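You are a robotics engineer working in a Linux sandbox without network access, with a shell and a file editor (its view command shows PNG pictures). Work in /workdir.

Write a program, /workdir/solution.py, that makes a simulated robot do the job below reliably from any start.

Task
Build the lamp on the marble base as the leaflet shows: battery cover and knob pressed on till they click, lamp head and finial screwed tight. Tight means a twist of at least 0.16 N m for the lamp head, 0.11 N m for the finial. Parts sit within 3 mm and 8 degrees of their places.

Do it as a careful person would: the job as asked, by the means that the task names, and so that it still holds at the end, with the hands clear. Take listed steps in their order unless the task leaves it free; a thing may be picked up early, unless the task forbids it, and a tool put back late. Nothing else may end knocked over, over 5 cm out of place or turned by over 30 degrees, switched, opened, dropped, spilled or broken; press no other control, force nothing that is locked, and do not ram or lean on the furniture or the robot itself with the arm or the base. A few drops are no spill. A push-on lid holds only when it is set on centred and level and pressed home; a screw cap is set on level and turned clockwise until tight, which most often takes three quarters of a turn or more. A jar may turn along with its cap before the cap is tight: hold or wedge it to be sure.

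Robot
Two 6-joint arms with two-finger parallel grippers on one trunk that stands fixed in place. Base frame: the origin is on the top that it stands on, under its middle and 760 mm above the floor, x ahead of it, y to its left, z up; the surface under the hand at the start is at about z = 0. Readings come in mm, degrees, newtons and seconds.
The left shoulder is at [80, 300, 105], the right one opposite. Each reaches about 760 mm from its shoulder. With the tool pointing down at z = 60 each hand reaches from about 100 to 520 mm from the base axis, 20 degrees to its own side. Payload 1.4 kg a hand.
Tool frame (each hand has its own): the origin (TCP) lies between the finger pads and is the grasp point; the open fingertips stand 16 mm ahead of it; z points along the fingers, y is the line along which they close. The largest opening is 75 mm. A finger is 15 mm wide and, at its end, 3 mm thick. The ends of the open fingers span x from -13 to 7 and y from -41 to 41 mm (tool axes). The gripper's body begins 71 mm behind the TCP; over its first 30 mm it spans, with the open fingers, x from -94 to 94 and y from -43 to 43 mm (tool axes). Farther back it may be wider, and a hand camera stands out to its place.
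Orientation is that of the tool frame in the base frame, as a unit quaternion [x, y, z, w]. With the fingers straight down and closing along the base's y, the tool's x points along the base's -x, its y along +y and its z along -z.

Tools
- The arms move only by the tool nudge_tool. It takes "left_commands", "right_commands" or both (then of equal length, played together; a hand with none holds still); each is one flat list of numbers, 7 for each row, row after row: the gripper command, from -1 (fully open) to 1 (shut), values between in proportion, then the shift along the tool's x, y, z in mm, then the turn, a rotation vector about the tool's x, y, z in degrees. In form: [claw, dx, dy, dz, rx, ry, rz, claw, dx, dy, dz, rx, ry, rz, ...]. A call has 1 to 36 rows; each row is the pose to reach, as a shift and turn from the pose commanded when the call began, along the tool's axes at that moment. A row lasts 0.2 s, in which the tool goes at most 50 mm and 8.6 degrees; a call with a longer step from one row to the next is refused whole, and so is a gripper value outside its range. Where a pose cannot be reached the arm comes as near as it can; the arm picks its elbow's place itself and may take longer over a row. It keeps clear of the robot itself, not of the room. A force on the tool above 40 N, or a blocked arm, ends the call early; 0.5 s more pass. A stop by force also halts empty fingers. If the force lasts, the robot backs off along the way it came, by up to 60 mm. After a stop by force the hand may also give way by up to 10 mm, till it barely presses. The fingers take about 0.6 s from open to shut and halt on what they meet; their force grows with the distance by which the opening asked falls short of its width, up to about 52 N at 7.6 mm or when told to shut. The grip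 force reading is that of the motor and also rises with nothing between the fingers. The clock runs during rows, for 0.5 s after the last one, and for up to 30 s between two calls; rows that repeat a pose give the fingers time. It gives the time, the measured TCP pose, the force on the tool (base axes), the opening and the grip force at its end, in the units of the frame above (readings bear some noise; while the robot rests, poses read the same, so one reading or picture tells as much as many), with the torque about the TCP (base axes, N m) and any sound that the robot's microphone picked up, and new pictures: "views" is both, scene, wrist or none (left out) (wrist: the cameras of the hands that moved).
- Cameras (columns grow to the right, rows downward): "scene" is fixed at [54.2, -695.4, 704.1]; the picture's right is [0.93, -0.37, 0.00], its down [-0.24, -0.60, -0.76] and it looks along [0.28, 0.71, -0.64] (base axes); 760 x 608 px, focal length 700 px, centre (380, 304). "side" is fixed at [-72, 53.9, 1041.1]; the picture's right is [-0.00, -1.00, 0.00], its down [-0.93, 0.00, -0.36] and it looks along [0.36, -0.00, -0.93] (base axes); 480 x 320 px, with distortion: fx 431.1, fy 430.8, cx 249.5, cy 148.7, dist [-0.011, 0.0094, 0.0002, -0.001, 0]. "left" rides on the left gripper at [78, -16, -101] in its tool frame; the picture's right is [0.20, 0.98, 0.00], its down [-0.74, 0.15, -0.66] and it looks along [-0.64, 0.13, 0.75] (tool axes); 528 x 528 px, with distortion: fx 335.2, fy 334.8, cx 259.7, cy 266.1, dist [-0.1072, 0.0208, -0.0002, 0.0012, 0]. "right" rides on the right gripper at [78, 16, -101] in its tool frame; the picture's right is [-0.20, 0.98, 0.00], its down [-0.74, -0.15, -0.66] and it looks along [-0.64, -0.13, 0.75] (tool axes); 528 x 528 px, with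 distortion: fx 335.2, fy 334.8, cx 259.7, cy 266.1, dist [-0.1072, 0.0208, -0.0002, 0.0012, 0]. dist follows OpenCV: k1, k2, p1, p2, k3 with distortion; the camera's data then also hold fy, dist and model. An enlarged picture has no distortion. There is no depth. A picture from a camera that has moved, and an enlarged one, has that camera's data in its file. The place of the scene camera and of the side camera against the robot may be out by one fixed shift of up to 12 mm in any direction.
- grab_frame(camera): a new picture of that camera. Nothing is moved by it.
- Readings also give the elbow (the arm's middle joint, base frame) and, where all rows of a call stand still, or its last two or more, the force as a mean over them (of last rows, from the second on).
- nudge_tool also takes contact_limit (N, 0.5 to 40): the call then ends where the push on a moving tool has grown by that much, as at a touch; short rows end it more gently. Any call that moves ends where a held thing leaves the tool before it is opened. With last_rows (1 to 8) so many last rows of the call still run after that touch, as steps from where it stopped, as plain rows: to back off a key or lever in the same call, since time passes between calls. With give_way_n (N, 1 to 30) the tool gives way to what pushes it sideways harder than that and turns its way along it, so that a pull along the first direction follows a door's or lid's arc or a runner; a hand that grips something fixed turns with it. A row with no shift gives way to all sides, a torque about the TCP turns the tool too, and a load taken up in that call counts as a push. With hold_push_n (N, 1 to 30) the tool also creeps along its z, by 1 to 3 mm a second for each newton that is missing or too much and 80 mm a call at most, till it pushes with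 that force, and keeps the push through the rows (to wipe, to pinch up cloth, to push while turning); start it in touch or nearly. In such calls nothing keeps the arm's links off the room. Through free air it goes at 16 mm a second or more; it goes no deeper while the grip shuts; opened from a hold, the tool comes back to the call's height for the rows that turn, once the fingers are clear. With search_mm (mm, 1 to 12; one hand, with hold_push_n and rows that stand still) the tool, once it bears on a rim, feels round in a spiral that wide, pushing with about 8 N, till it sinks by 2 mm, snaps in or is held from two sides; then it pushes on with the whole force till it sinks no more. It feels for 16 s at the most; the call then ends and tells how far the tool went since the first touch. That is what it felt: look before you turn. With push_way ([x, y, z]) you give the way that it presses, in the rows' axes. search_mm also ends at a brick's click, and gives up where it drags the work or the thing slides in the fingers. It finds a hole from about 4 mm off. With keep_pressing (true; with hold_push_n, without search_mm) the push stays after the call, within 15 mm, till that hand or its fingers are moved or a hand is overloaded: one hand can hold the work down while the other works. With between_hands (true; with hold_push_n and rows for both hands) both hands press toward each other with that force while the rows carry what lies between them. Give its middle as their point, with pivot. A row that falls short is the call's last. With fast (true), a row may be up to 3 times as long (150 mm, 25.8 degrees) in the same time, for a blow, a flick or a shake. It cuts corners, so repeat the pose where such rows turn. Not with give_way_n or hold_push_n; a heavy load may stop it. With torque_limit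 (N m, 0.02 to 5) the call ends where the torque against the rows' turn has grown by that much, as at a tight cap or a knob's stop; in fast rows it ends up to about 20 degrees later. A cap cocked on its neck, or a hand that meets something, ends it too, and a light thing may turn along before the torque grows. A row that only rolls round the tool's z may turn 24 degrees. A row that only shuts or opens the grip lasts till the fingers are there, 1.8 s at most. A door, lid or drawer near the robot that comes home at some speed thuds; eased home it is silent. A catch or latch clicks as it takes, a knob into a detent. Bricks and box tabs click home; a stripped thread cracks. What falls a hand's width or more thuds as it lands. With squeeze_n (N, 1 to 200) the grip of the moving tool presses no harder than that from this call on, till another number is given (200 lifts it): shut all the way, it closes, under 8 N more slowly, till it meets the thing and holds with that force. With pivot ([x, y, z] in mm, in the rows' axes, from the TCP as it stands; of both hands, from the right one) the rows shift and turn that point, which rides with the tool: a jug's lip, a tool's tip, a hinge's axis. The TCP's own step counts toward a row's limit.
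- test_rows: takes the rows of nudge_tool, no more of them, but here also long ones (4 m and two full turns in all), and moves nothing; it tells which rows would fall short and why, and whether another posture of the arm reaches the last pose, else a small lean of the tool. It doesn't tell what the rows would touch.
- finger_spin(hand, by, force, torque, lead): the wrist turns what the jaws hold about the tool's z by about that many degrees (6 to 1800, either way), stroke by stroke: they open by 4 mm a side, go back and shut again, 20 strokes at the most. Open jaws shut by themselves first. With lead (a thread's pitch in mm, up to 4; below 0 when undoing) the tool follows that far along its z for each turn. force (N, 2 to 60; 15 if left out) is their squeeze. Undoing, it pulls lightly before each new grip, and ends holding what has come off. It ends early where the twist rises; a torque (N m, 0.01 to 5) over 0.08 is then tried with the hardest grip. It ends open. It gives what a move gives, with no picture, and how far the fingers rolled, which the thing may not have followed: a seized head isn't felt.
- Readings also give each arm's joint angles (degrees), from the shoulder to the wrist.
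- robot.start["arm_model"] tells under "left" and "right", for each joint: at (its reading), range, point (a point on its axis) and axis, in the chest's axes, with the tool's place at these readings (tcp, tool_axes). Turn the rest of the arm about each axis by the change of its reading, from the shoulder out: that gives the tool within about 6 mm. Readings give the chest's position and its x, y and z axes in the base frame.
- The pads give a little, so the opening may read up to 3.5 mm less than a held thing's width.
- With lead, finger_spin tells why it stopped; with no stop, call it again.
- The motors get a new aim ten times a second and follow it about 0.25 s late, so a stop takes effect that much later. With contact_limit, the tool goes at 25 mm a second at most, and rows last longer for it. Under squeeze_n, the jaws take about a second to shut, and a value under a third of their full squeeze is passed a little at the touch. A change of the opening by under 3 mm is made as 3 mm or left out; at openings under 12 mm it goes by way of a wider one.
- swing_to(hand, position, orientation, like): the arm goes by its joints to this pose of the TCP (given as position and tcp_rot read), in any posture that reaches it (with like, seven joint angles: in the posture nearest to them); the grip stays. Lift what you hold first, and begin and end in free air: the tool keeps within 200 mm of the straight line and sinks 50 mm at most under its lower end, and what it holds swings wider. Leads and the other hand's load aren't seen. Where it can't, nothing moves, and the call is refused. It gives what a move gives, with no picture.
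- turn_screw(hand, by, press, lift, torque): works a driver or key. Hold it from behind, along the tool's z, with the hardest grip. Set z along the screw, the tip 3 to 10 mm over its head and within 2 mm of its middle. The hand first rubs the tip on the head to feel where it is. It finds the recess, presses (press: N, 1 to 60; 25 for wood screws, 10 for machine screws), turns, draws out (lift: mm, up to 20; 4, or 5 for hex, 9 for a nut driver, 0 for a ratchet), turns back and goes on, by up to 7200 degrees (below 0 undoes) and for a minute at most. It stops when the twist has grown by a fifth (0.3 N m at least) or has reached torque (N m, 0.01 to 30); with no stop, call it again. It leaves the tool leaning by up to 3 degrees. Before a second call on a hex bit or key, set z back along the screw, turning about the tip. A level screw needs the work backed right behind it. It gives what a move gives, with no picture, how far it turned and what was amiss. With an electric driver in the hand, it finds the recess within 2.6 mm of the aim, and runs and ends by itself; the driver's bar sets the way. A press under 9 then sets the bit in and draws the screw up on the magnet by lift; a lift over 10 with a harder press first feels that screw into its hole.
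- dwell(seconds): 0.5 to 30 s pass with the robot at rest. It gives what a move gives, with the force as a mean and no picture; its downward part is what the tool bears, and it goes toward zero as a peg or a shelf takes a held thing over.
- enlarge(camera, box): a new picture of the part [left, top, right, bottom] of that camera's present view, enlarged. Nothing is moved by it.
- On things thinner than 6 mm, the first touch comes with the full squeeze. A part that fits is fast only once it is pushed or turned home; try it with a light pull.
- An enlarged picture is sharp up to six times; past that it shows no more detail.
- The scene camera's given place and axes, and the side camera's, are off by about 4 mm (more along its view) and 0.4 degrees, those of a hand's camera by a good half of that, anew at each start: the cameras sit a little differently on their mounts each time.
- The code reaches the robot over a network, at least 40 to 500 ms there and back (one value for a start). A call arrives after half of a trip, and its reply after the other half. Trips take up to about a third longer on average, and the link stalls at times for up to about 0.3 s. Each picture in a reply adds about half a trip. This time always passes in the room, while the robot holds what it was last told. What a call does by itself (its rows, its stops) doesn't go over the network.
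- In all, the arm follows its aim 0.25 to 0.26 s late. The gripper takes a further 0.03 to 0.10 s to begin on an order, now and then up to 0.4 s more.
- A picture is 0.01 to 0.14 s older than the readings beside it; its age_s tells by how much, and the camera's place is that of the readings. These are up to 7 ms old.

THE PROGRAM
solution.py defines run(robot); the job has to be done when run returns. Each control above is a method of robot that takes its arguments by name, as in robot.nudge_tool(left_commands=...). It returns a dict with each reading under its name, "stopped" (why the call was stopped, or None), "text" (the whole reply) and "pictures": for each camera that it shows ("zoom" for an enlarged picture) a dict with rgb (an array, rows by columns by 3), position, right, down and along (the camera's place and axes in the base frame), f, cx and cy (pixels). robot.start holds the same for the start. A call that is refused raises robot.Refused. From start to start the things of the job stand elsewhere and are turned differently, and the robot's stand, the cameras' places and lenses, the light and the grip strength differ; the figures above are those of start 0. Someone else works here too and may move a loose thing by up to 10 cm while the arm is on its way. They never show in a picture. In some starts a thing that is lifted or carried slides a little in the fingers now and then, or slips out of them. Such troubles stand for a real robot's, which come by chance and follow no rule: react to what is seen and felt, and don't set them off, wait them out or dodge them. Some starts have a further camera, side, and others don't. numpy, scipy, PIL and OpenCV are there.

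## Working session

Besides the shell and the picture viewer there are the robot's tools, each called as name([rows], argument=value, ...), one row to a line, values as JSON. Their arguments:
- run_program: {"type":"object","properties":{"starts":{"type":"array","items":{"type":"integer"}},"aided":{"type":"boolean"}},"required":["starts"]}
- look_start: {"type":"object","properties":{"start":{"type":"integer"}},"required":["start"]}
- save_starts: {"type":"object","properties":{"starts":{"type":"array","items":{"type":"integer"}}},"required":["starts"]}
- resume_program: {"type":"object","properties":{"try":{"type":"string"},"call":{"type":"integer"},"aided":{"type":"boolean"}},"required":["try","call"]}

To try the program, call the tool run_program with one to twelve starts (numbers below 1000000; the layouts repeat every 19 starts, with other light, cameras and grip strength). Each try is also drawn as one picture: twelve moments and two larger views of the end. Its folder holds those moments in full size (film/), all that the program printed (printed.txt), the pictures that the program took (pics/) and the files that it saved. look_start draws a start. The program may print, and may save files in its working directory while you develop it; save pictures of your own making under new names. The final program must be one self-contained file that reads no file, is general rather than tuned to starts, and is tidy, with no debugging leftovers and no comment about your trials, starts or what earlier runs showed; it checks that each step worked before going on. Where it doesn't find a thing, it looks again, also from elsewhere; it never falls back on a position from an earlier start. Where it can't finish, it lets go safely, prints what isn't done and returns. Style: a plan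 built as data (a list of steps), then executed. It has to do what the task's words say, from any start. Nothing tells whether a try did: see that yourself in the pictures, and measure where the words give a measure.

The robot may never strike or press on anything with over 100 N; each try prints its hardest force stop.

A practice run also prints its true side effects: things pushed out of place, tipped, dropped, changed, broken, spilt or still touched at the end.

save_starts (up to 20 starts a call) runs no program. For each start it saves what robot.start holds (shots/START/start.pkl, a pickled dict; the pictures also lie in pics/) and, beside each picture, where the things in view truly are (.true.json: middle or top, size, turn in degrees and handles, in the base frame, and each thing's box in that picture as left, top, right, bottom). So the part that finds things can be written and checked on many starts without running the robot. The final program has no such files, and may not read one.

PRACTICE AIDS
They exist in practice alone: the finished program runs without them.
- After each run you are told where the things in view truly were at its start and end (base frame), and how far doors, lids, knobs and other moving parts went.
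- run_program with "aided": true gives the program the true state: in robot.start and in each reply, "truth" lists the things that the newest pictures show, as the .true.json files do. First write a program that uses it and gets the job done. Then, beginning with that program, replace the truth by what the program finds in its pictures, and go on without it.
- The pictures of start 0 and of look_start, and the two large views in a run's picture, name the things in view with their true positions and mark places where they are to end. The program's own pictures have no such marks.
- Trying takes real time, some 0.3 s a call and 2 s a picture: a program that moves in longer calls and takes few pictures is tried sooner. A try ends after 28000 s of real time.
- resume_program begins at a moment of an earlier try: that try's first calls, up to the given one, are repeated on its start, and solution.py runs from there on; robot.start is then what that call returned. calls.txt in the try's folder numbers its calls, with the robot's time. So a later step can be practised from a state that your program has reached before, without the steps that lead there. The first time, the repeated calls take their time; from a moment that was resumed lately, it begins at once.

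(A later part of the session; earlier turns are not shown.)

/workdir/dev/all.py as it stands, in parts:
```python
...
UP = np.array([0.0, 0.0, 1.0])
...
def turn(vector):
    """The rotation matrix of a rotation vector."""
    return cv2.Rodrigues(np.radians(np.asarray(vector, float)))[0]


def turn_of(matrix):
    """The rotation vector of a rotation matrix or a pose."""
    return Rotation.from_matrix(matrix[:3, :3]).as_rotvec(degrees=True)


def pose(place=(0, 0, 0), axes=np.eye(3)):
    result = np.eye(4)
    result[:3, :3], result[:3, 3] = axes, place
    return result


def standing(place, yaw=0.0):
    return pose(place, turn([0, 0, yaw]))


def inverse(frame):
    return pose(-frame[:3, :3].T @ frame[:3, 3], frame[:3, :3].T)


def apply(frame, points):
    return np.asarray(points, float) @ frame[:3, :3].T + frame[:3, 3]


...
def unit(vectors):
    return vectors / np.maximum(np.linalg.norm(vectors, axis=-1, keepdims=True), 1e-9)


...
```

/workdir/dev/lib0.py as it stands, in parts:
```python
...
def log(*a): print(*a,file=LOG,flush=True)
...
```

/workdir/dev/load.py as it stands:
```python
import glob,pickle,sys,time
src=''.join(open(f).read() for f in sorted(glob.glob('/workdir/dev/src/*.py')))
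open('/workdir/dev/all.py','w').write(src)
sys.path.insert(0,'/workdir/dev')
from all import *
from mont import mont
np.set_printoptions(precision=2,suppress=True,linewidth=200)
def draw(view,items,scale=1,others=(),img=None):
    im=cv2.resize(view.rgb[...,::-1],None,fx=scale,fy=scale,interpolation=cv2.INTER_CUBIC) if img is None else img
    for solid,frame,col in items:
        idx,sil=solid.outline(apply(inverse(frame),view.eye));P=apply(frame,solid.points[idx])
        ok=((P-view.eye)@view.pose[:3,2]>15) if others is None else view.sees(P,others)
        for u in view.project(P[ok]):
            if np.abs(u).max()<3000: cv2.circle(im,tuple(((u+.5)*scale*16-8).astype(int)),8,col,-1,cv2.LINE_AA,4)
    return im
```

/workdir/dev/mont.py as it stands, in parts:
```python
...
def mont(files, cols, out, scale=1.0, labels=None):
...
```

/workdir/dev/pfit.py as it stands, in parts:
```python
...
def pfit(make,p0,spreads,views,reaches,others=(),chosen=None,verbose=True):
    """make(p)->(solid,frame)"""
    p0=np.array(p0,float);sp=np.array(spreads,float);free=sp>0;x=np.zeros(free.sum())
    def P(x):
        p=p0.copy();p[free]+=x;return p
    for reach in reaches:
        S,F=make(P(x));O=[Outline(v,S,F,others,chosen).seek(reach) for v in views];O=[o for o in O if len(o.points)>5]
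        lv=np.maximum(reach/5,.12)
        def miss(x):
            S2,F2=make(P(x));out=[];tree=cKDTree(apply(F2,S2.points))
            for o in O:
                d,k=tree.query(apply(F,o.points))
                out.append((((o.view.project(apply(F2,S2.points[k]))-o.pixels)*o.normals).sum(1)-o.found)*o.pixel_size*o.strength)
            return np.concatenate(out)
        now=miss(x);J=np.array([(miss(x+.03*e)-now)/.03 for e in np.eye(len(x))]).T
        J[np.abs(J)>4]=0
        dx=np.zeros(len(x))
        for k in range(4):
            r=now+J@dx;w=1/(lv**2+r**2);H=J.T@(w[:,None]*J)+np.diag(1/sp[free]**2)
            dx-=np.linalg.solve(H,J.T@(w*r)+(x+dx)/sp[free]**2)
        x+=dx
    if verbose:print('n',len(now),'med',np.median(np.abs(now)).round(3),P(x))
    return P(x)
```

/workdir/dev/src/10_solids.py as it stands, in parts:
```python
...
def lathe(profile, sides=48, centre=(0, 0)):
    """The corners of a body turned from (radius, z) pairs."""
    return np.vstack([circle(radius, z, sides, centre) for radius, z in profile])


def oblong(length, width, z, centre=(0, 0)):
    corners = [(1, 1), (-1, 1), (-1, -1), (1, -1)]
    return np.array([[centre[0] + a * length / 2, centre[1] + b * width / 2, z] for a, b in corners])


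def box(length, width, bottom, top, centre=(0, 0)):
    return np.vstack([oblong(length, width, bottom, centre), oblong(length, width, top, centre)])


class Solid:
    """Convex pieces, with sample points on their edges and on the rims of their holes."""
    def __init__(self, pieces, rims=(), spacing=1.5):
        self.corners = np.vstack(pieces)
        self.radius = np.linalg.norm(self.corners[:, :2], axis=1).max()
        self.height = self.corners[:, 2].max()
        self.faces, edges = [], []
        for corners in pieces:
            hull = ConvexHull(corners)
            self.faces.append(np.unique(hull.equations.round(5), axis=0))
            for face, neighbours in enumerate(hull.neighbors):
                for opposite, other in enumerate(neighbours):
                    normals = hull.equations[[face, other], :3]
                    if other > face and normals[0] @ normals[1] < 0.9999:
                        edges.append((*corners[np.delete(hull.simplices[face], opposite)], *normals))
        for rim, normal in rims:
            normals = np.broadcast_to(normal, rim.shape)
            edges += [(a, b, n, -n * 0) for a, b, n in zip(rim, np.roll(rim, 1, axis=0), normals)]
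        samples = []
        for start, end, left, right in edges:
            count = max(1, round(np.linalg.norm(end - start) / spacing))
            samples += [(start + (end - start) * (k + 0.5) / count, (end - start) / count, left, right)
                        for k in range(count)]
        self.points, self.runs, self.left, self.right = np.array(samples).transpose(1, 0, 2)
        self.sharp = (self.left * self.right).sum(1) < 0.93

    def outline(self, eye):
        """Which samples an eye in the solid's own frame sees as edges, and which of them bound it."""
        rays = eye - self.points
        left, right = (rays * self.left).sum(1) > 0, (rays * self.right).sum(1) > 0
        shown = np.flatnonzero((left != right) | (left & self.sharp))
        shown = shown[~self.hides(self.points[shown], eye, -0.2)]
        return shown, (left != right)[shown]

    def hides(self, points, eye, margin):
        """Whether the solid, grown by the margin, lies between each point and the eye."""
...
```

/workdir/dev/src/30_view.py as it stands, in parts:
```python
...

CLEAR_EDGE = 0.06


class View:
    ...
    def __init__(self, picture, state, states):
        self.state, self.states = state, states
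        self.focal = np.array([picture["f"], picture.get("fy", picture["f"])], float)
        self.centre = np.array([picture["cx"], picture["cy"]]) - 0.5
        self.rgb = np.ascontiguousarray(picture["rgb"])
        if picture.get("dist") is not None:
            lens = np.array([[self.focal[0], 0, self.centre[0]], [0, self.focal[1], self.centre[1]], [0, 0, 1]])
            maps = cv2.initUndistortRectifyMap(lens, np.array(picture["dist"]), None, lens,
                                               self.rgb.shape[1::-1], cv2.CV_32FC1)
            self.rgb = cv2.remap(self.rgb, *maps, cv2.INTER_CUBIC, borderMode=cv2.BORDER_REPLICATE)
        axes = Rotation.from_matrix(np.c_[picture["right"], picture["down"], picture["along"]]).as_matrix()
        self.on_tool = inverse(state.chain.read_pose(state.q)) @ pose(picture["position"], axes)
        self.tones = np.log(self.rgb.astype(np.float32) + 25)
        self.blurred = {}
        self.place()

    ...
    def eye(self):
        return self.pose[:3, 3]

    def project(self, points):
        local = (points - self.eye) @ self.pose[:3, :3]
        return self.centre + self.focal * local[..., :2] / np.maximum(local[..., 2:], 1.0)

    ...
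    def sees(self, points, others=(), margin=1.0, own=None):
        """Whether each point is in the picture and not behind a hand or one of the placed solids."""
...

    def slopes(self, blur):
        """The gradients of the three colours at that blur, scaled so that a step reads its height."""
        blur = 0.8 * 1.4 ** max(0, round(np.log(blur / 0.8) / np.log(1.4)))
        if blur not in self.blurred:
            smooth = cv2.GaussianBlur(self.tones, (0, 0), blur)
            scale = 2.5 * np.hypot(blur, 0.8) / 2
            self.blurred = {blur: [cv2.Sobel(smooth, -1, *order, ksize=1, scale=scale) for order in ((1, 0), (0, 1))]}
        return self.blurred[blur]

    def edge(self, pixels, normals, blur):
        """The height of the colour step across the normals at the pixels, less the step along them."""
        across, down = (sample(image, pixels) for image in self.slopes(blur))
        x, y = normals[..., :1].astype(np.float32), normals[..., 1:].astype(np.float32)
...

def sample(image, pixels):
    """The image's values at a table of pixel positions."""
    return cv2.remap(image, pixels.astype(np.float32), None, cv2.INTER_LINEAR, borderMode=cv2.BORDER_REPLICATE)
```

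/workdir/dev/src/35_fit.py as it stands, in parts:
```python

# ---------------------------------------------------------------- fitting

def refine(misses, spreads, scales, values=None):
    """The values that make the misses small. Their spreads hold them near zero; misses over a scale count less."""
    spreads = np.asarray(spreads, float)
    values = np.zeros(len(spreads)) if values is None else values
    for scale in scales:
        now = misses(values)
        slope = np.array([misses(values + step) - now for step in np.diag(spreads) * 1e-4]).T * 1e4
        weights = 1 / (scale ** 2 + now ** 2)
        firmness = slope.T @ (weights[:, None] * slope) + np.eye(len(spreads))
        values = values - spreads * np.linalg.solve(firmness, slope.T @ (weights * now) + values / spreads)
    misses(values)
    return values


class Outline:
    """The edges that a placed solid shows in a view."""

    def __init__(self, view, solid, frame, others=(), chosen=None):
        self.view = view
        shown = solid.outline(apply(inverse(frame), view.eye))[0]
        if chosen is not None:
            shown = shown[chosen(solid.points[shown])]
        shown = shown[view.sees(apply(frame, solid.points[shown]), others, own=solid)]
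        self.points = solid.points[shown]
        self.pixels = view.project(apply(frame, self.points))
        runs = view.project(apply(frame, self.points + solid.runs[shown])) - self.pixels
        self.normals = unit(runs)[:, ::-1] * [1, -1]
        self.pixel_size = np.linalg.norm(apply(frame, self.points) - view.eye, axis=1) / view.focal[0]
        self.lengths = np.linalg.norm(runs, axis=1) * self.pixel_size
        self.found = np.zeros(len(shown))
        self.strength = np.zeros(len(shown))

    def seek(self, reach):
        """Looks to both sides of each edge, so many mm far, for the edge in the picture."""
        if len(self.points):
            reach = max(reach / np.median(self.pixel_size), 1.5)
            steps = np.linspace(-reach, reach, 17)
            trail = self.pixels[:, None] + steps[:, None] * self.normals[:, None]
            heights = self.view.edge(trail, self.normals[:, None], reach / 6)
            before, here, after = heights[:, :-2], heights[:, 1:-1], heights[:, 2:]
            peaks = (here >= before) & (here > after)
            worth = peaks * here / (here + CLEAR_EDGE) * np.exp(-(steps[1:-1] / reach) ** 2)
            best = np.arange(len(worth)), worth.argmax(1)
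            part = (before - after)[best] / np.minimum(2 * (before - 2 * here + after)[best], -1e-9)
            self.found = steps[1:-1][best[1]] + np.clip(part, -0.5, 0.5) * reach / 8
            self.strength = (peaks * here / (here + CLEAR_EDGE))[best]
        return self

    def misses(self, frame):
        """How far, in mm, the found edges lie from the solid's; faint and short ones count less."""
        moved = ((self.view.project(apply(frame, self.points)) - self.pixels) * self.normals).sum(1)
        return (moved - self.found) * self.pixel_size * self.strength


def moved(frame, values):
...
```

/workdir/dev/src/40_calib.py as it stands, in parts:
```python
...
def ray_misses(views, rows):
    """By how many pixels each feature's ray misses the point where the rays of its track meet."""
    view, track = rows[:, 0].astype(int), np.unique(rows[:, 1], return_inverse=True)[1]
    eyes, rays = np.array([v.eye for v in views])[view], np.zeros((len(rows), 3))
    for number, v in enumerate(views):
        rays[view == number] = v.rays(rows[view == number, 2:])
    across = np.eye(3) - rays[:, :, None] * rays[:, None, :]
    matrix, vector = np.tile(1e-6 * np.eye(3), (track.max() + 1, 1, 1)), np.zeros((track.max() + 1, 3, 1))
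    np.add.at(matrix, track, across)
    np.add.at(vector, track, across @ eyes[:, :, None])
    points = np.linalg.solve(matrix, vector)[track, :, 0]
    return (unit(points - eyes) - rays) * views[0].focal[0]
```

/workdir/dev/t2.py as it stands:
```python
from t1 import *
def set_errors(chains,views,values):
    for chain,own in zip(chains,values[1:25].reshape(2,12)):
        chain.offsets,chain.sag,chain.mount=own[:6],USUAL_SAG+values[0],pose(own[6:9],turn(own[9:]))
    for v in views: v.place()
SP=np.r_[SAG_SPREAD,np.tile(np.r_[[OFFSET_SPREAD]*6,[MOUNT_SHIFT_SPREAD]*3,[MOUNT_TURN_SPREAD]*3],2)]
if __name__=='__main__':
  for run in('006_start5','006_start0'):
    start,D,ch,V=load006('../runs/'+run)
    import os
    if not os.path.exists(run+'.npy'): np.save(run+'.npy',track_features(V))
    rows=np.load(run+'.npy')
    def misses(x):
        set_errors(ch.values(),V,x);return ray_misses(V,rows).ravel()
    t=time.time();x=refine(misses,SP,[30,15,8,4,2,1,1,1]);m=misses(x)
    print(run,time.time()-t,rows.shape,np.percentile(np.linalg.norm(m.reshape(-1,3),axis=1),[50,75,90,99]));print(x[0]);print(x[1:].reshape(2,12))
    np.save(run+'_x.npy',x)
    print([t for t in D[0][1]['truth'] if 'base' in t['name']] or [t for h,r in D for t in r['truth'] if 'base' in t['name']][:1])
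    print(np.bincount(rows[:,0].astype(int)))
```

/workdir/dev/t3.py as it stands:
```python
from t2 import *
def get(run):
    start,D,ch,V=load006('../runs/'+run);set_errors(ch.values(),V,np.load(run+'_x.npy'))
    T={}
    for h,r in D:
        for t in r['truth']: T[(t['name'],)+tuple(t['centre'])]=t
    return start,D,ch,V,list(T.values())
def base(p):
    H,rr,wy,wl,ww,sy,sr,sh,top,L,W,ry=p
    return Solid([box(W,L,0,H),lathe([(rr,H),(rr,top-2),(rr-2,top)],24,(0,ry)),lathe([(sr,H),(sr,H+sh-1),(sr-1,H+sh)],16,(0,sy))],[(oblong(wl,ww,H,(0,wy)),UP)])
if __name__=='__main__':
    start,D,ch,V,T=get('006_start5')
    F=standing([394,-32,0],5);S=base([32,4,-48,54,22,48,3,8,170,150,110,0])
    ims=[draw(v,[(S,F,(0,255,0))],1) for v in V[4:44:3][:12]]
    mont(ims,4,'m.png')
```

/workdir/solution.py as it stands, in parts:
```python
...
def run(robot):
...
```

View /workdir/dev/m.png

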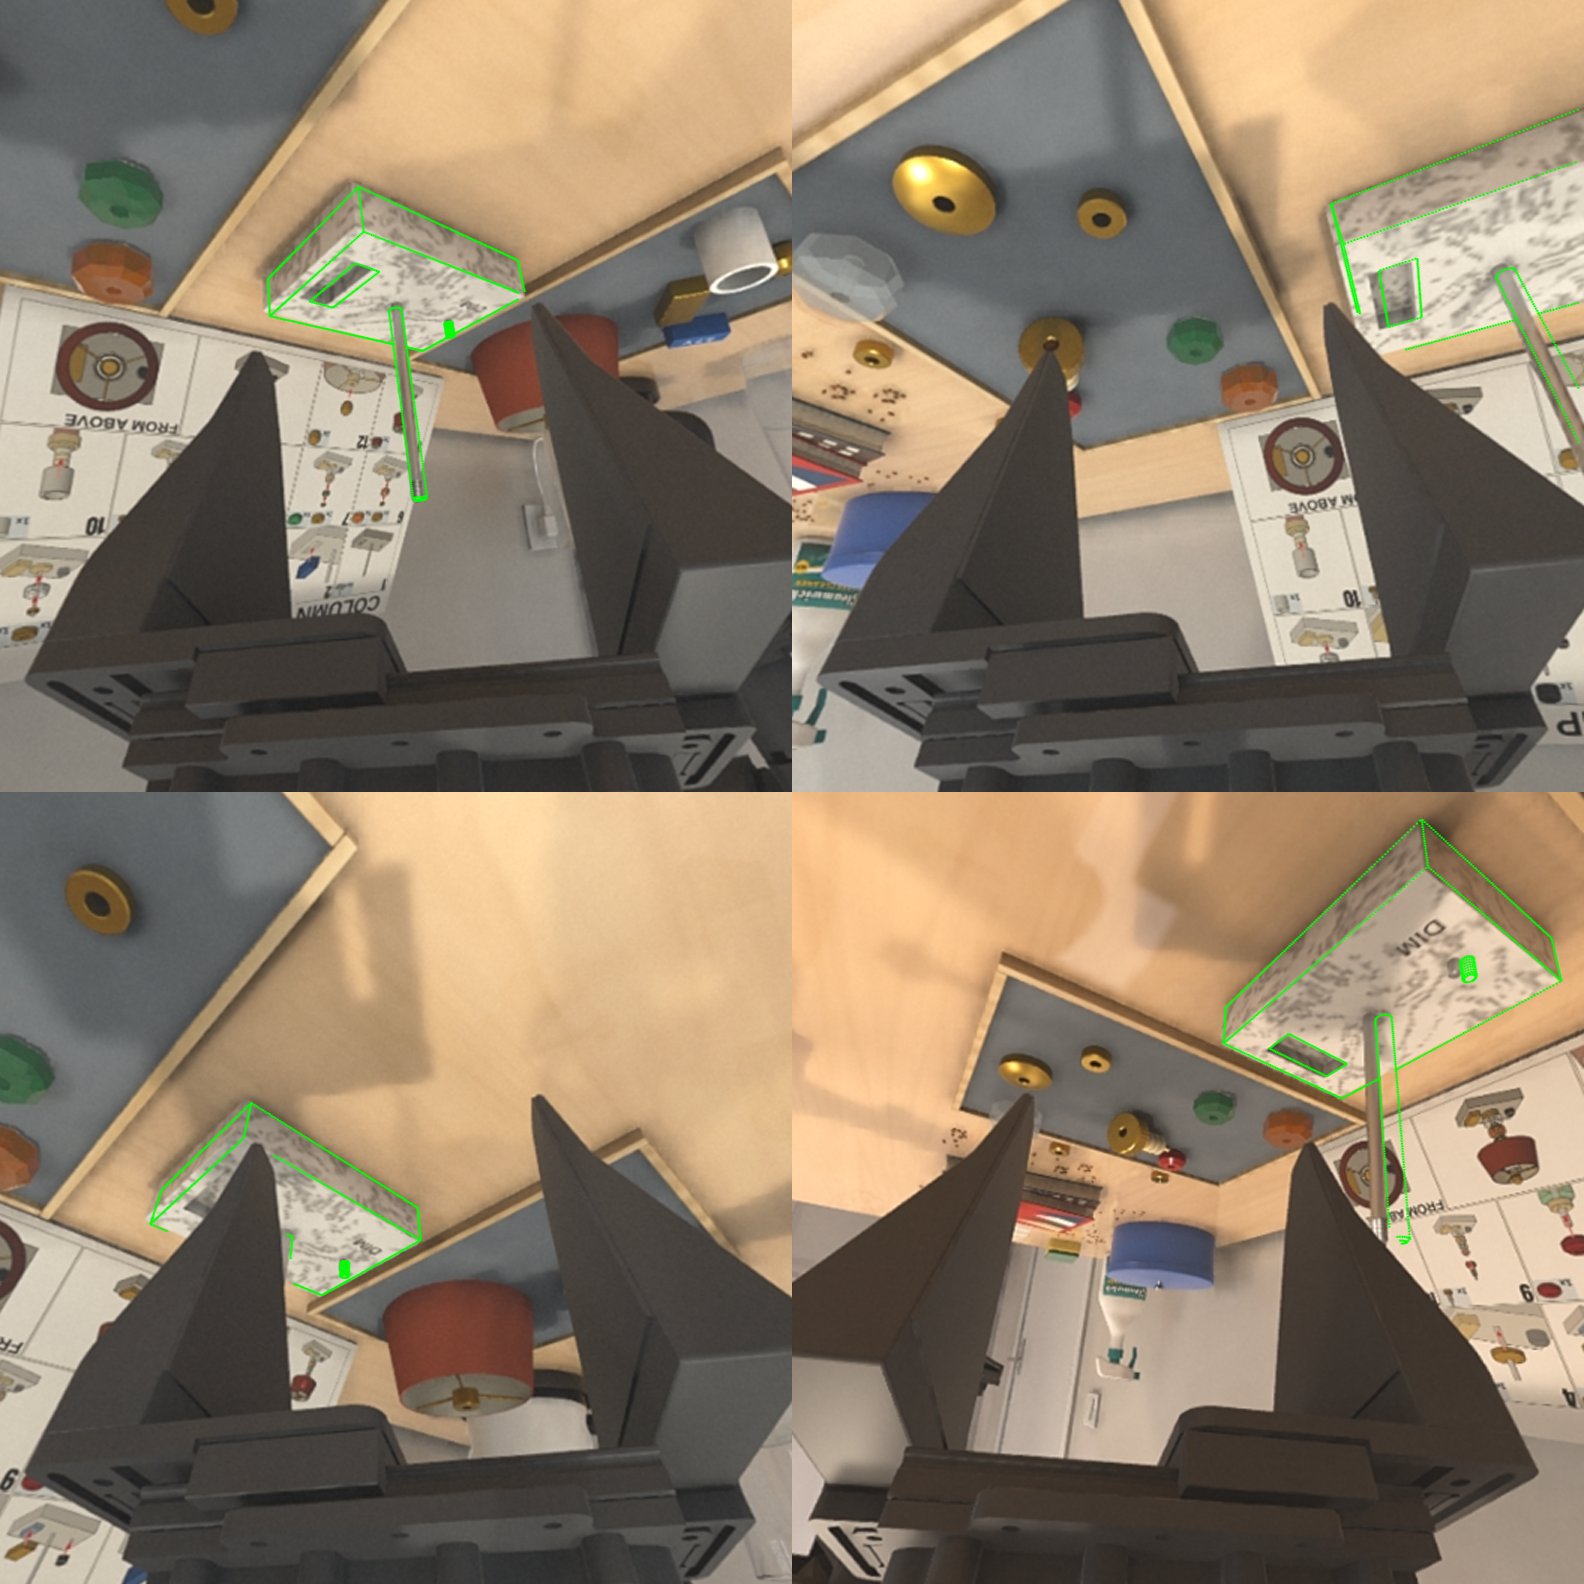

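```bash
cd /workdir/dev && python3 - <<'EOF'
p='/workdir/dev/src/30_view.py';s=open(p).read()
i=s.index('    def slopes(');j=s.index('def sample(')
s=s[:i]+'''    def slopes(self, blur):
        """The gradients of the three tones at that blur, scaled so that a step reads its height."""
        blur = 0.8 * 1.4 ** max(0, round(np.log(blur / 0.8) / np.log(1.4)))
        if blur != self.blur:
            smooth = cv2.GaussianBlur(np.log(self.rgb.astype(np.float32) + 25) @ TONES, (0, 0), blur)
            scale = 1.25 * np.hypot(blur, 0.8)
            self.gradients = [cv2.Sobel(smooth, -1, *order, ksize=1, scale=scale) for order in ((1, 0), (0, 1))]
            self.blur = blur
        return self.gradients


'''+s[j:]
s=s.replace('''        self.tones = np.log(self.rgb.astype(np.float32) + 25)
        self.blurred = {}
''','''        self.blur = self.gradients = None
''')
s=s.replace("CLEAR_EDGE = 0.06\n","TONES = np.array([[0.2, 0.7, 0.4], [0.2, 0.0, -0.8], [0.2, -0.7, 0.4]], np.float32)\n")
open(p,'w').write(s)
p='/workdir/dev/src/10_solids.py';s=open(p).read()
s=s.replace('''            normals = np.broadcast_to(normal, rim.shape)
            edges += [(a, b, n, -n * 0) for a, b, n in zip(rim, np.roll(rim, 1, axis=0), normals)]
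''','''            for start, end, facing in zip(rim, np.roll(rim, 1, axis=0), np.broadcast_to(normal, rim.shape)):
                edges.append((start, end, facing, np.zeros(3)))
''')
s=s.replace('''                        edges.append((*corners[np.delete(hull.simplices[face], opposite)], *normals))
''','''                        start, end = corners[np.delete(hull.simplices[face], opposite)]
                        forward = np.cross(*normals) @ (end - start) > 0
                        edges.append((start, end, *(normals if forward else normals[::-1])))
''')
s=s.replace('''        """Which samples an eye in the solid's own frame sees as edges, and which of them bound it."""
        rays = eye - self.points
        left, right = (rays * self.left).sum(1) > 0, (rays * self.right).sum(1) > 0
        shown = np.flatnonzero((left != right) | (left & self.sharp))
        shown = shown[~self.hides(self.points[shown], eye, -0.2)]
        return shown, (left != right)[shown]
''','''        """The samples that an eye in the solid's own frame sees as edges, and the way that they run."""
        rays = eye - self.points
        left, right = (rays * self.left).sum(1) > 0, (rays * self.right).sum(1) > 0
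        shown = np.flatnonzero((left != right) | (left & self.sharp))
        shown = shown[~self.hides(self.points[shown], eye, -0.2)]
        upper = np.where(left & right, self.left[:, 2] >= self.right[:, 2], left)[shown]
        return self.points[shown], self.runs[shown] * np.where(upper, 1, -1)[:, None]
''')
open(p,'w').write(s)
p='/workdir/dev/load.py';s=open(p).read()
s=s.replace("idx,sil=solid.outline(apply(inverse(frame),view.eye));P=apply(frame,solid.points[idx])","P=apply(frame,solid.outline(apply(inverse(frame),view.eye))[0])")
s=s.replace("view.sees(P,others)","view.sees(P,others,own=solid)")
open(p,'w').write(s)
p='/workdir/dev/src/35_fit.py';s=open(p).read()
i=s.index('class Outline')
s=s[:i]+'''class Outline:
    """The edges that a placed solid should show in a view, and what the picture has beside them."""

    def __init__(self, view, solid, frame, others=(), chosen=None):
        points, runs = solid.outline(apply(inverse(frame), view.eye))
        kept = view.sees(apply(frame, points), others, own=solid)
        if chosen is not None:
            kept &= chosen(points)
        self.view, self.frame, self.points = view, frame, points[kept]
        self.pixels = view.project(apply(frame, self.points))
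        runs = view.project(apply(frame, self.points + runs[kept])) - self.pixels
        self.normals = unit(runs)[:, ::-1] * [1, -1]
        self.pixel_size = np.linalg.norm(apply(frame, self.points) - view.eye, axis=1) / view.focal[0]
        self.lengths = np.linalg.norm(runs, axis=1) * self.pixel_size
        self.steps = self.heights = self.clarity = self.found = self.strength = None

    def __len__(self):
        return len(self.points)

    def scan(self, reach, blur):
        """Measures how clear an edge there is at each distance, up to so many mm, beside the expected ones."""
        size = np.median(self.pixel_size)
        blur = max(blur / size, 0.8)
        count = int(np.ceil(max(reach / size, 2.0) / (0.6 * blur)))
        self.steps = np.arange(-count, count + 1) * 0.6 * blur
        trails = self.pixels[:, None] + self.steps[:, None] * self.normals[:, None]
        across, down = (sample(image, trails) for image in self.view.slopes(blur))
        through = across * self.normals[:, None, :1] + down * self.normals[:, None, 1:]
        apart = (self.pixels[:, None] - self.pixels) * size
        sideways = (apart * self.normals).sum(2)
        near = np.exp(-(apart ** 2).sum(2) / RUN ** 2 - sideways ** 2 + 10 * (self.normals @ self.normals.T - 1))
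        near = near * self.lengths + 1e-9
        near /= near.sum(1, keepdims=True)
        self.heights = np.linalg.norm(np.tensordot(near, through, 1), axis=2)
        clutter = near @ (across ** 2 + down ** 2).sum(2)
        self.clarity = self.heights ** 3 / (clutter + FAINT_EDGE ** 2) / (self.heights + CLEAR_EDGE)
        return self

    def seek(self, reach):
        """Takes the best edge near each expected one."""
        self.scan(reach, reach / 5)
        before, here, after = self.heights[:, :-2], self.heights[:, 1:-1], self.heights[:, 2:]
        clarity = self.clarity[:, 1:-1] * (here >= before) * (here > after)
        best = np.arange(len(self)), (clarity * np.exp(-(self.steps[1:-1] / self.steps[-1]) ** 2)).argmax(1)
        part = (before - after)[best] / np.minimum(2 * (before - 2 * here + after)[best], -1e-9)
        self.found = self.steps[1:-1][best[1]] + np.clip(part, -0.5, 0.5) * (self.steps[1] - self.steps[0])
        self.strength = clarity[best] * self.lengths
        return self

    def offsets(self, frame):
        return ((self.view.project(apply(frame, self.points)) - self.pixels) * self.normals).sum(1)

    def misses(self, frame):
        """How far, in mm, the solid's edges lie from those found."""
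        return (self.offsets(frame) - self.found) * self.pixel_size

    def votes(self, changes):
        """The length of clear edge that agrees with each of these changes of the pose."""
        slope = np.array([self.offsets(moved(self.frame, step)) for step in np.eye(6)])
        places = np.rint((changes @ slope - self.steps[0]) / (self.steps[1] - self.steps[0])).astype(int)
        clarity = np.pad(self.clarity, ((0, 0), (1, 1)))
        return clarity[np.arange(len(self)), np.clip(places + 1, 0, len(self.steps) + 1)] @ self.lengths


def outlines(views, solid, frame, others=(), chosen=None):
    found = [Outline(view, solid, frame, others, chosen) for view in views]
    return [outline for outline in found if len(outline) > 5]


def moved(frame, values):
    """The pose, shifted by the first three values and turned by the last three about its own origin."""
    return pose(frame[:3, 3] + values[:3], turn(values[3:]) @ frame[:3, :3])


def search(views, solid, frame, spans, grain, others=()):
    """The pose within the spans, on a grid as fine as the grain, that the pictures agree with best."""
    levers = np.r_[1, 1, 1, np.full(3, np.radians(solid.size))]
    counts = np.ceil(np.array(spans) * levers / grain).astype(int)
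    changes = np.array(list(itertools.product(*[range(-n, n + 1) for n in counts]))) * grain / levers
    reach = np.linalg.norm(counts) * grain
    votes = sum(edges.scan(reach, grain).votes(changes) for edges in outlines(views, solid, frame, others))
    return moved(frame, changes[np.argmax(votes)])
'''
s=s.replace('''# ---------------------------------------------------------------- fitting

def refine(misses, spreads, scales, values=None):''','''# ---------------------------------------------------------------- fitting

FAINT_EDGE, CLEAR_EDGE, RUN = 0.012, 0.04, 6.0


def refine(misses, spreads, scales, values=None, worth=1.0):''')
s=s.replace("weights = 1 / (scale ** 2 + now ** 2)","weights = worth / (scale ** 2 + now ** 2)")
open(p,'w').write(s)
p='/workdir/dev/src/10_solids.py';s=open(p).read()
s=s.replace("        self.faces, edges = [], []\n","        self.size = np.linalg.norm(self.corners, axis=1).mean()\n        self.faces, edges = [], []\n")
open(p,'w').write(s)
p='/workdir/dev/src/40_calib.py';s=open(p).read()
s=s.replace('''"""By how many pixels each feature's ray misses the point where the rays of its track meet."""''','''"""By how many pixels each feature's ray misses the point where the rays of its track meet, and that point."""''')
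s=s.replace("    return (unit(points - eyes) - rays) * views[0].focal[0]","    return (unit(points - eyes) - rays) * views[0].focal[0], points")
open(p,'w').write(s)
p='/workdir/dev/pfit.py';s=open(p).read()
s=s.replace("O=[Outline(v,S,F,others,chosen).seek(reach) for v in views];O=[o for o in O if len(o.points)>5]","O=[o.seek(reach) for o in outlines(views,S,F,others,chosen)];W=np.concatenate([o.strength for o in O])")
s=s.replace("*o.pixel_size*o.strength)","*o.pixel_size)").replace("w=1/(lv**2+r**2)","w=W/(lv**2+r**2)")
open(p,'w').write(s)
EOF
cat > t5.py <<'EOF'
from t3 import *
from pfit import pfit
for run,c in(('006_start5',[394,-32,0,0,0,5]),('006_start0',[409,50,0,0,0,6])):
    start,D,ch,V,T=get(run);rows=np.load(run+'.npy');x=np.load(run+'_x.npy')
    m,P=ray_misses(V,rows);good=np.linalg.norm(m,axis=1)<1.5
    top=good&(np.linalg.norm(P[:,:2]-c[:2],axis=1)<48);print(top.sum(),np.percentile(P[top,2],[5,25,50,75,95]))
    top&=abs(P[:,2]-np.median(P[top,2]))<5
    def misses(x):
        set_errors(ch.values(),V,x);m,P=ray_misses(V,rows);return np.r_[m[good].ravel(),P[top,2]-x[25]-30]
    x=refine(misses,np.r_[SP,5],[2,1,1,1],np.r_[x,0]);print(x[0],x[25]+30);print(x[1:25].reshape(2,12))
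    np.save(run+'_x2.npy',x)
    S=base([30,4,-48,54,22,50,3,8,170,150,110,0]);t=time.time()
    F=search(V,S,standing(c[:3],c[5]),[8,8,8,0,0,2],2);print(F[:3,3],turn_of(F),time.time()-t)
    def mk(p):
        H,rr,wx,wy,wl,ww,sx,sy,sr,sh,top,L,W,rx,ry=p[6:]
        return Solid([box(W,L,0,H),lathe([(rr,H),(rr,top-1.5),(rr-1.5,top)],24,(rx,ry)),lathe([(sr,H),(sr,H+sh-.5),(sr-.5,H+sh)],16,(sx,sy))],[(oblong(wl,ww,H,(wx,wy)),UP)]),pose(p[:3],turn(p[3:6]))
    p=pfit(mk,[*F[:3,3],*turn_of(F),30,4,0,-48,54,22,0,50,3,8,170,150,110,0,0],[5,5,5,1,1,2]+[3]*15,V,[5,4,3,2,2,1.5,1.5,1.2])
S,F=mk(p);ims=[draw(v,[(S,F,(0,255,0))],2)[:700] for v in [V[7],V[16],V[19],V[28]]]
mont(ims,2,'m.png')
EOF
python3 t5.py
```

```text
1057 [19.04 23.59 24.49 25.26 26.83]
-0.05992456260827977 24.08833476965448
[[-0.56  0.93 -0.   -1.24  1.51 -0.48  4.38 -1.18 -4.22 -0.16 -0.05  0.02]
 [ 0.65  0.8   0.29 -4.   -0.1   1.09 -3.92  1.38  1.28  0.11 -0.05  0.  ]]
[402. -26.  -6.] [0. 0. 5.] 3.4726855754852295
n 23120 med 0.39 [404.13 -25.26  -5.55  -0.04   0.68   5.58  28.95   3.73  -0.2  -52.1   53.2   21.17   0.27  51.54   3.1    8.42 168.11 150.   110.31   0.13   0.01]
1210 [25.37 26.08 26.7  27.46 29.15]
-0.272557796676721 27.41813491449806
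[[ 1.4   0.66  0.24 -1.34 -0.17  1.38  1.51  2.88 -2.37 -0.37 -0.41 -0.06]
 [-1.75  0.48  1.15  1.05 -0.49 -1.12  0.8   0.85 -3.41 -0.06 -0.05 -0.03]]
[409.  42.  -4.] [0.   0.   4.83] 3.7002861499786377
n 23228 med 0.455 [407.15  40.97  -1.53  -0.22   0.61   4.61  29.1    3.69  -0.14 -51.74  52.66  20.76   0.47  51.67   3.08   8.2  168.18 149.97 109.67   0.6   -0.76]
```

View /workdir/dev/m.png

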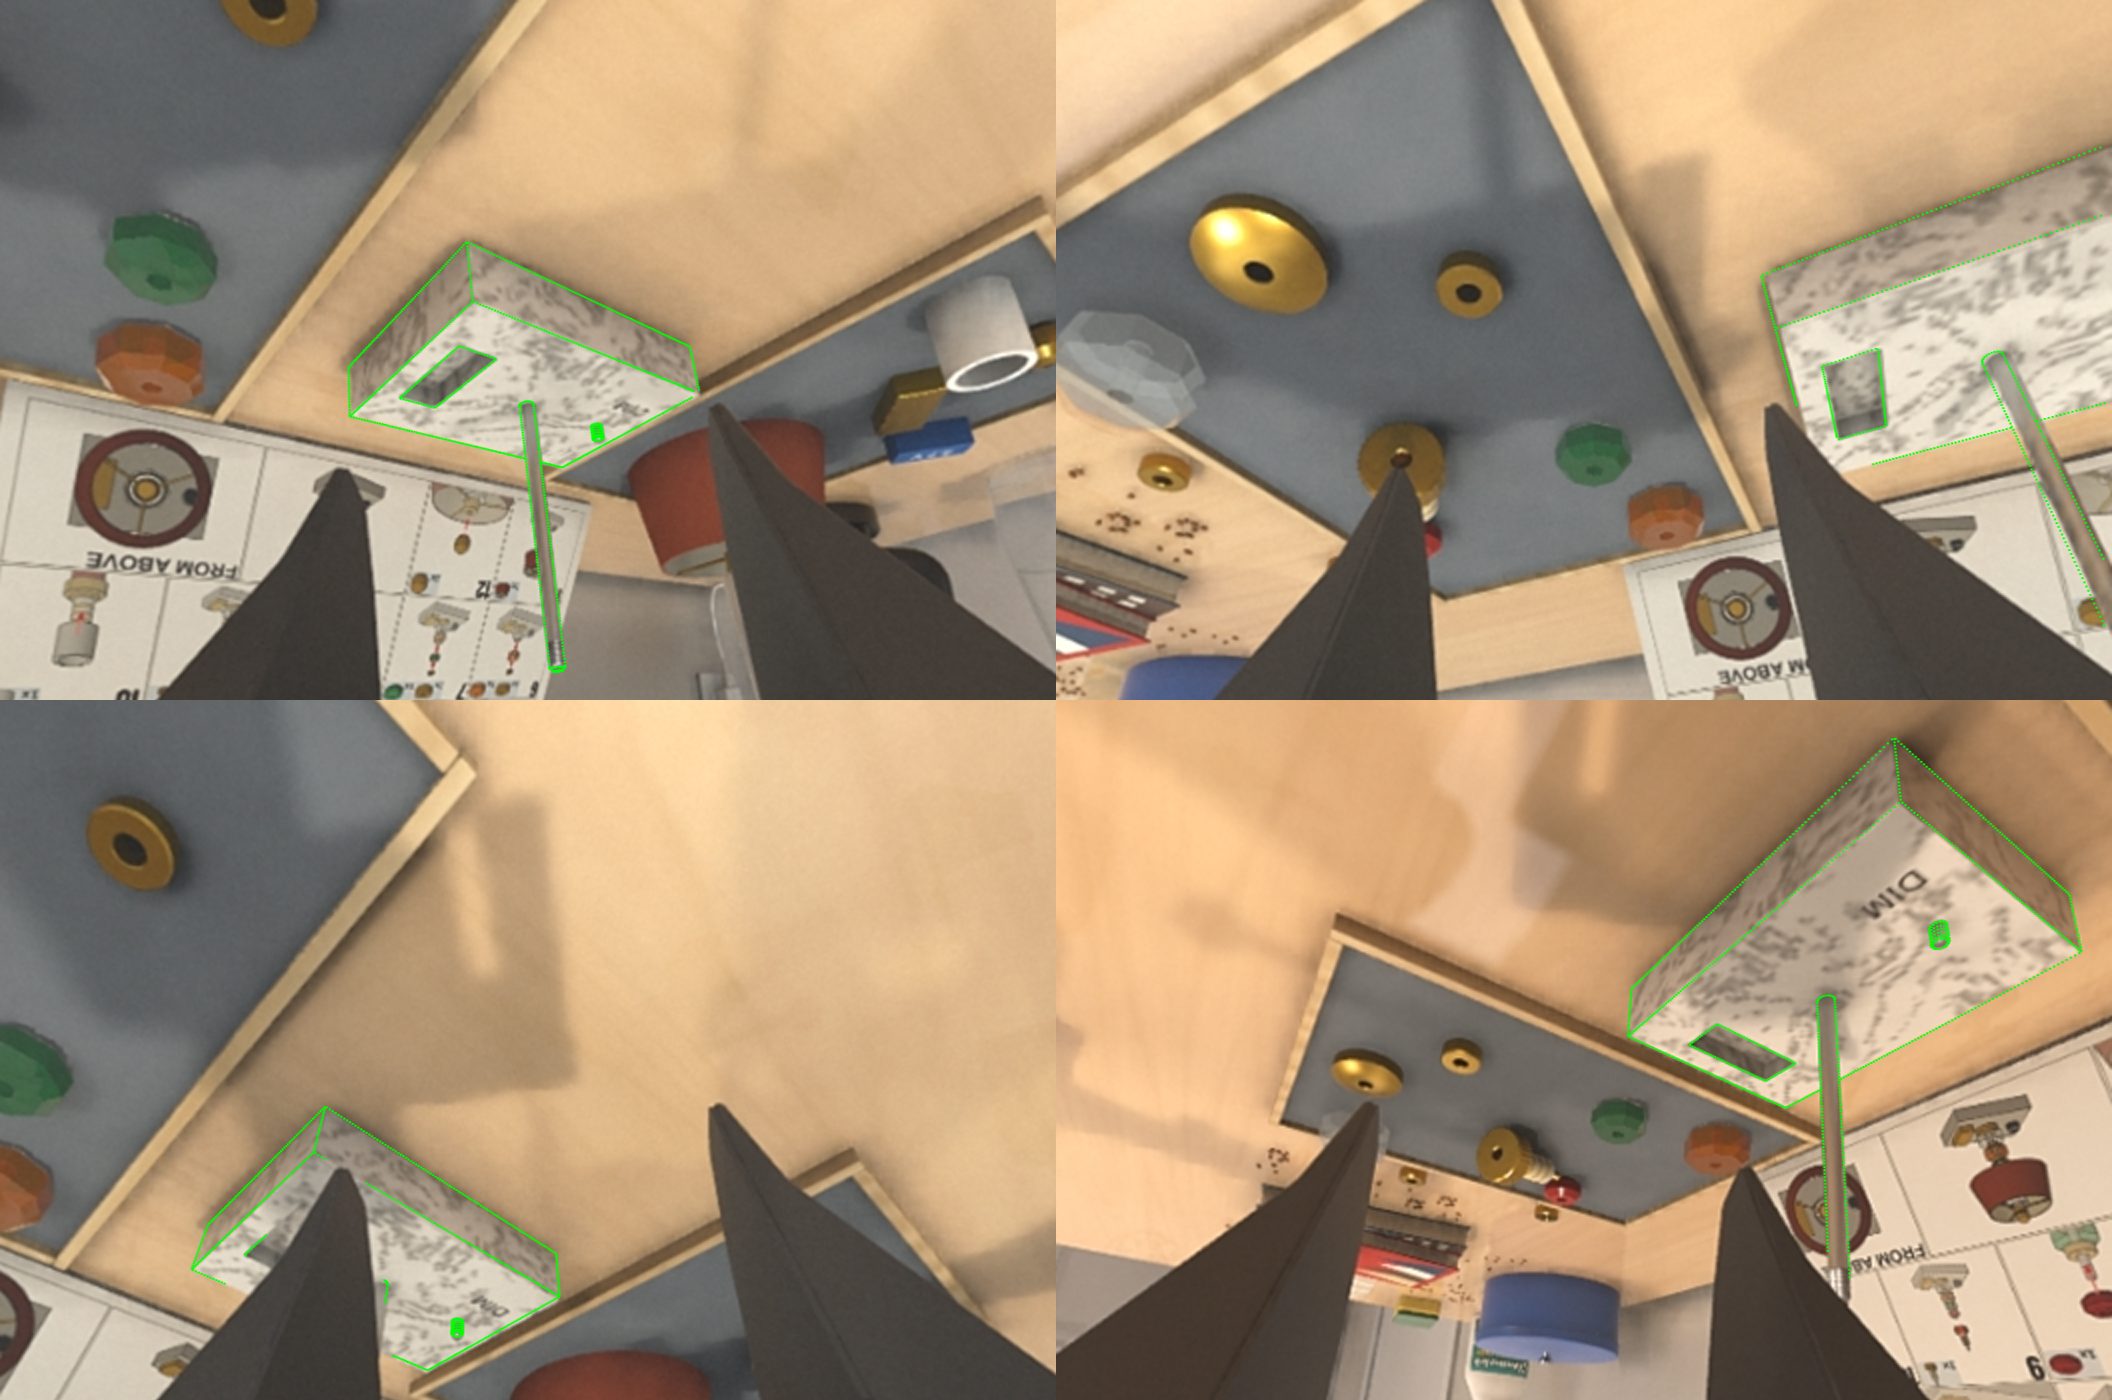

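```bash
cd /workdir/dev && cat > t6.py <<'EOF'
from t3 import *
from pfit import pfit
def tray(L,W,rim,H=11):
    return Solid([box(L,rim,0,H,(0,s*(W-rim)/2)) for s in(1,-1)]+[box(rim,W,0,H,(s*(L-rim)/2,0)) for s in(1,-1)]+[box(L-1,W-1,0,5)],spacing=4)
if __name__=='__main__':
  for run in('006_start5','006_start0'):
    start,D,ch,V,T=get(run);set_errors(ch.values(),V,np.load(run+'_x2.npy'))
    for t in T:
        if 'tray' in t['name'] or 'base' in t['name']: print(t)
        if 'tray' in t['name']:
            F=search(V,tray(330,240,7),standing([*t['centre'][:2],0],t['yaw']+90),[14,14,8,0,0,2],3)
            def mk(p): return tray(*p[6:]),pose(p[:3],turn(p[3:6]))
            p=pfit(mk,[*F[:3,3],*turn_of(F),330,240,7,11],[5,5,5,1,1,2,3,3,2,0],V,[5,4,3,2,2,1.5,1.5,1.2])
EOF
python3 t6.py
```

```text
{'name': 'lamp parts tray', 'centre': [381.0, -268.0, 6.0], 'size': [240.0, 330.0, 11.0], 'yaw': -86.0, 'tilt': 0, 'foot_top_z': [0.0, 11.0]}
n 11679 med 0.597 [ 394.81 -261.94   -8.85    0.34    0.88    4.56  330.55  240.73    6.64   11.  ]
{'name': 'marble lamp base', 'centre': [394.0, -32.0, 85.0], 'size': [150.0, 110.0, 170.0], 'yaw': -85.0, 'tilt': 0, 'foot_top_z': [0.0, 170.0]}
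{'name': 'lamp parts tray', 'centre': [338.0, 190.0, 6.0], 'size': [240.0, 330.0, 11.0], 'yaw': -86.0, 'tilt': 0, 'foot_top_z': [0.0, 11.0]}
n 10690 med 1.094 [350.47 199.61  -9.25   0.55   0.78   4.99 332.08 236.19   5.51  11.  ]
{'name': 'lamp parts tray', 'centre': [404.0, -187.0, 6.0], 'size': [240.0, 330.0, 11.0], 'yaw': -84.0, 'tilt': 0, 'foot_top_z': [0.0, 11.0]}
n 14029 med 0.617 [ 395.69 -195.3    -4.37    0.27    1.11    4.34  329.9   239.39    6.71   11.  ]
{'name': 'lamp parts tray', 'centre': [342.0, 276.0, 6.0], 'size': [240.0, 330.0, 11.0], 'yaw': -84.0, 'tilt': 0, 'foot_top_z': [0.0, 11.0]}
n 7514 med 1.073 [341.73 270.57  -3.56   0.51   0.93   4.37 327.73 231.75   4.33  11.  ]
{'name': 'marble lamp base', 'centre': [409.0, 50.0, 85.0], 'size': [150.0, 110.0, 170.0], 'yaw': -84.0, 'tilt': 0, 'foot_top_z': [0.0, 170.0]}
```

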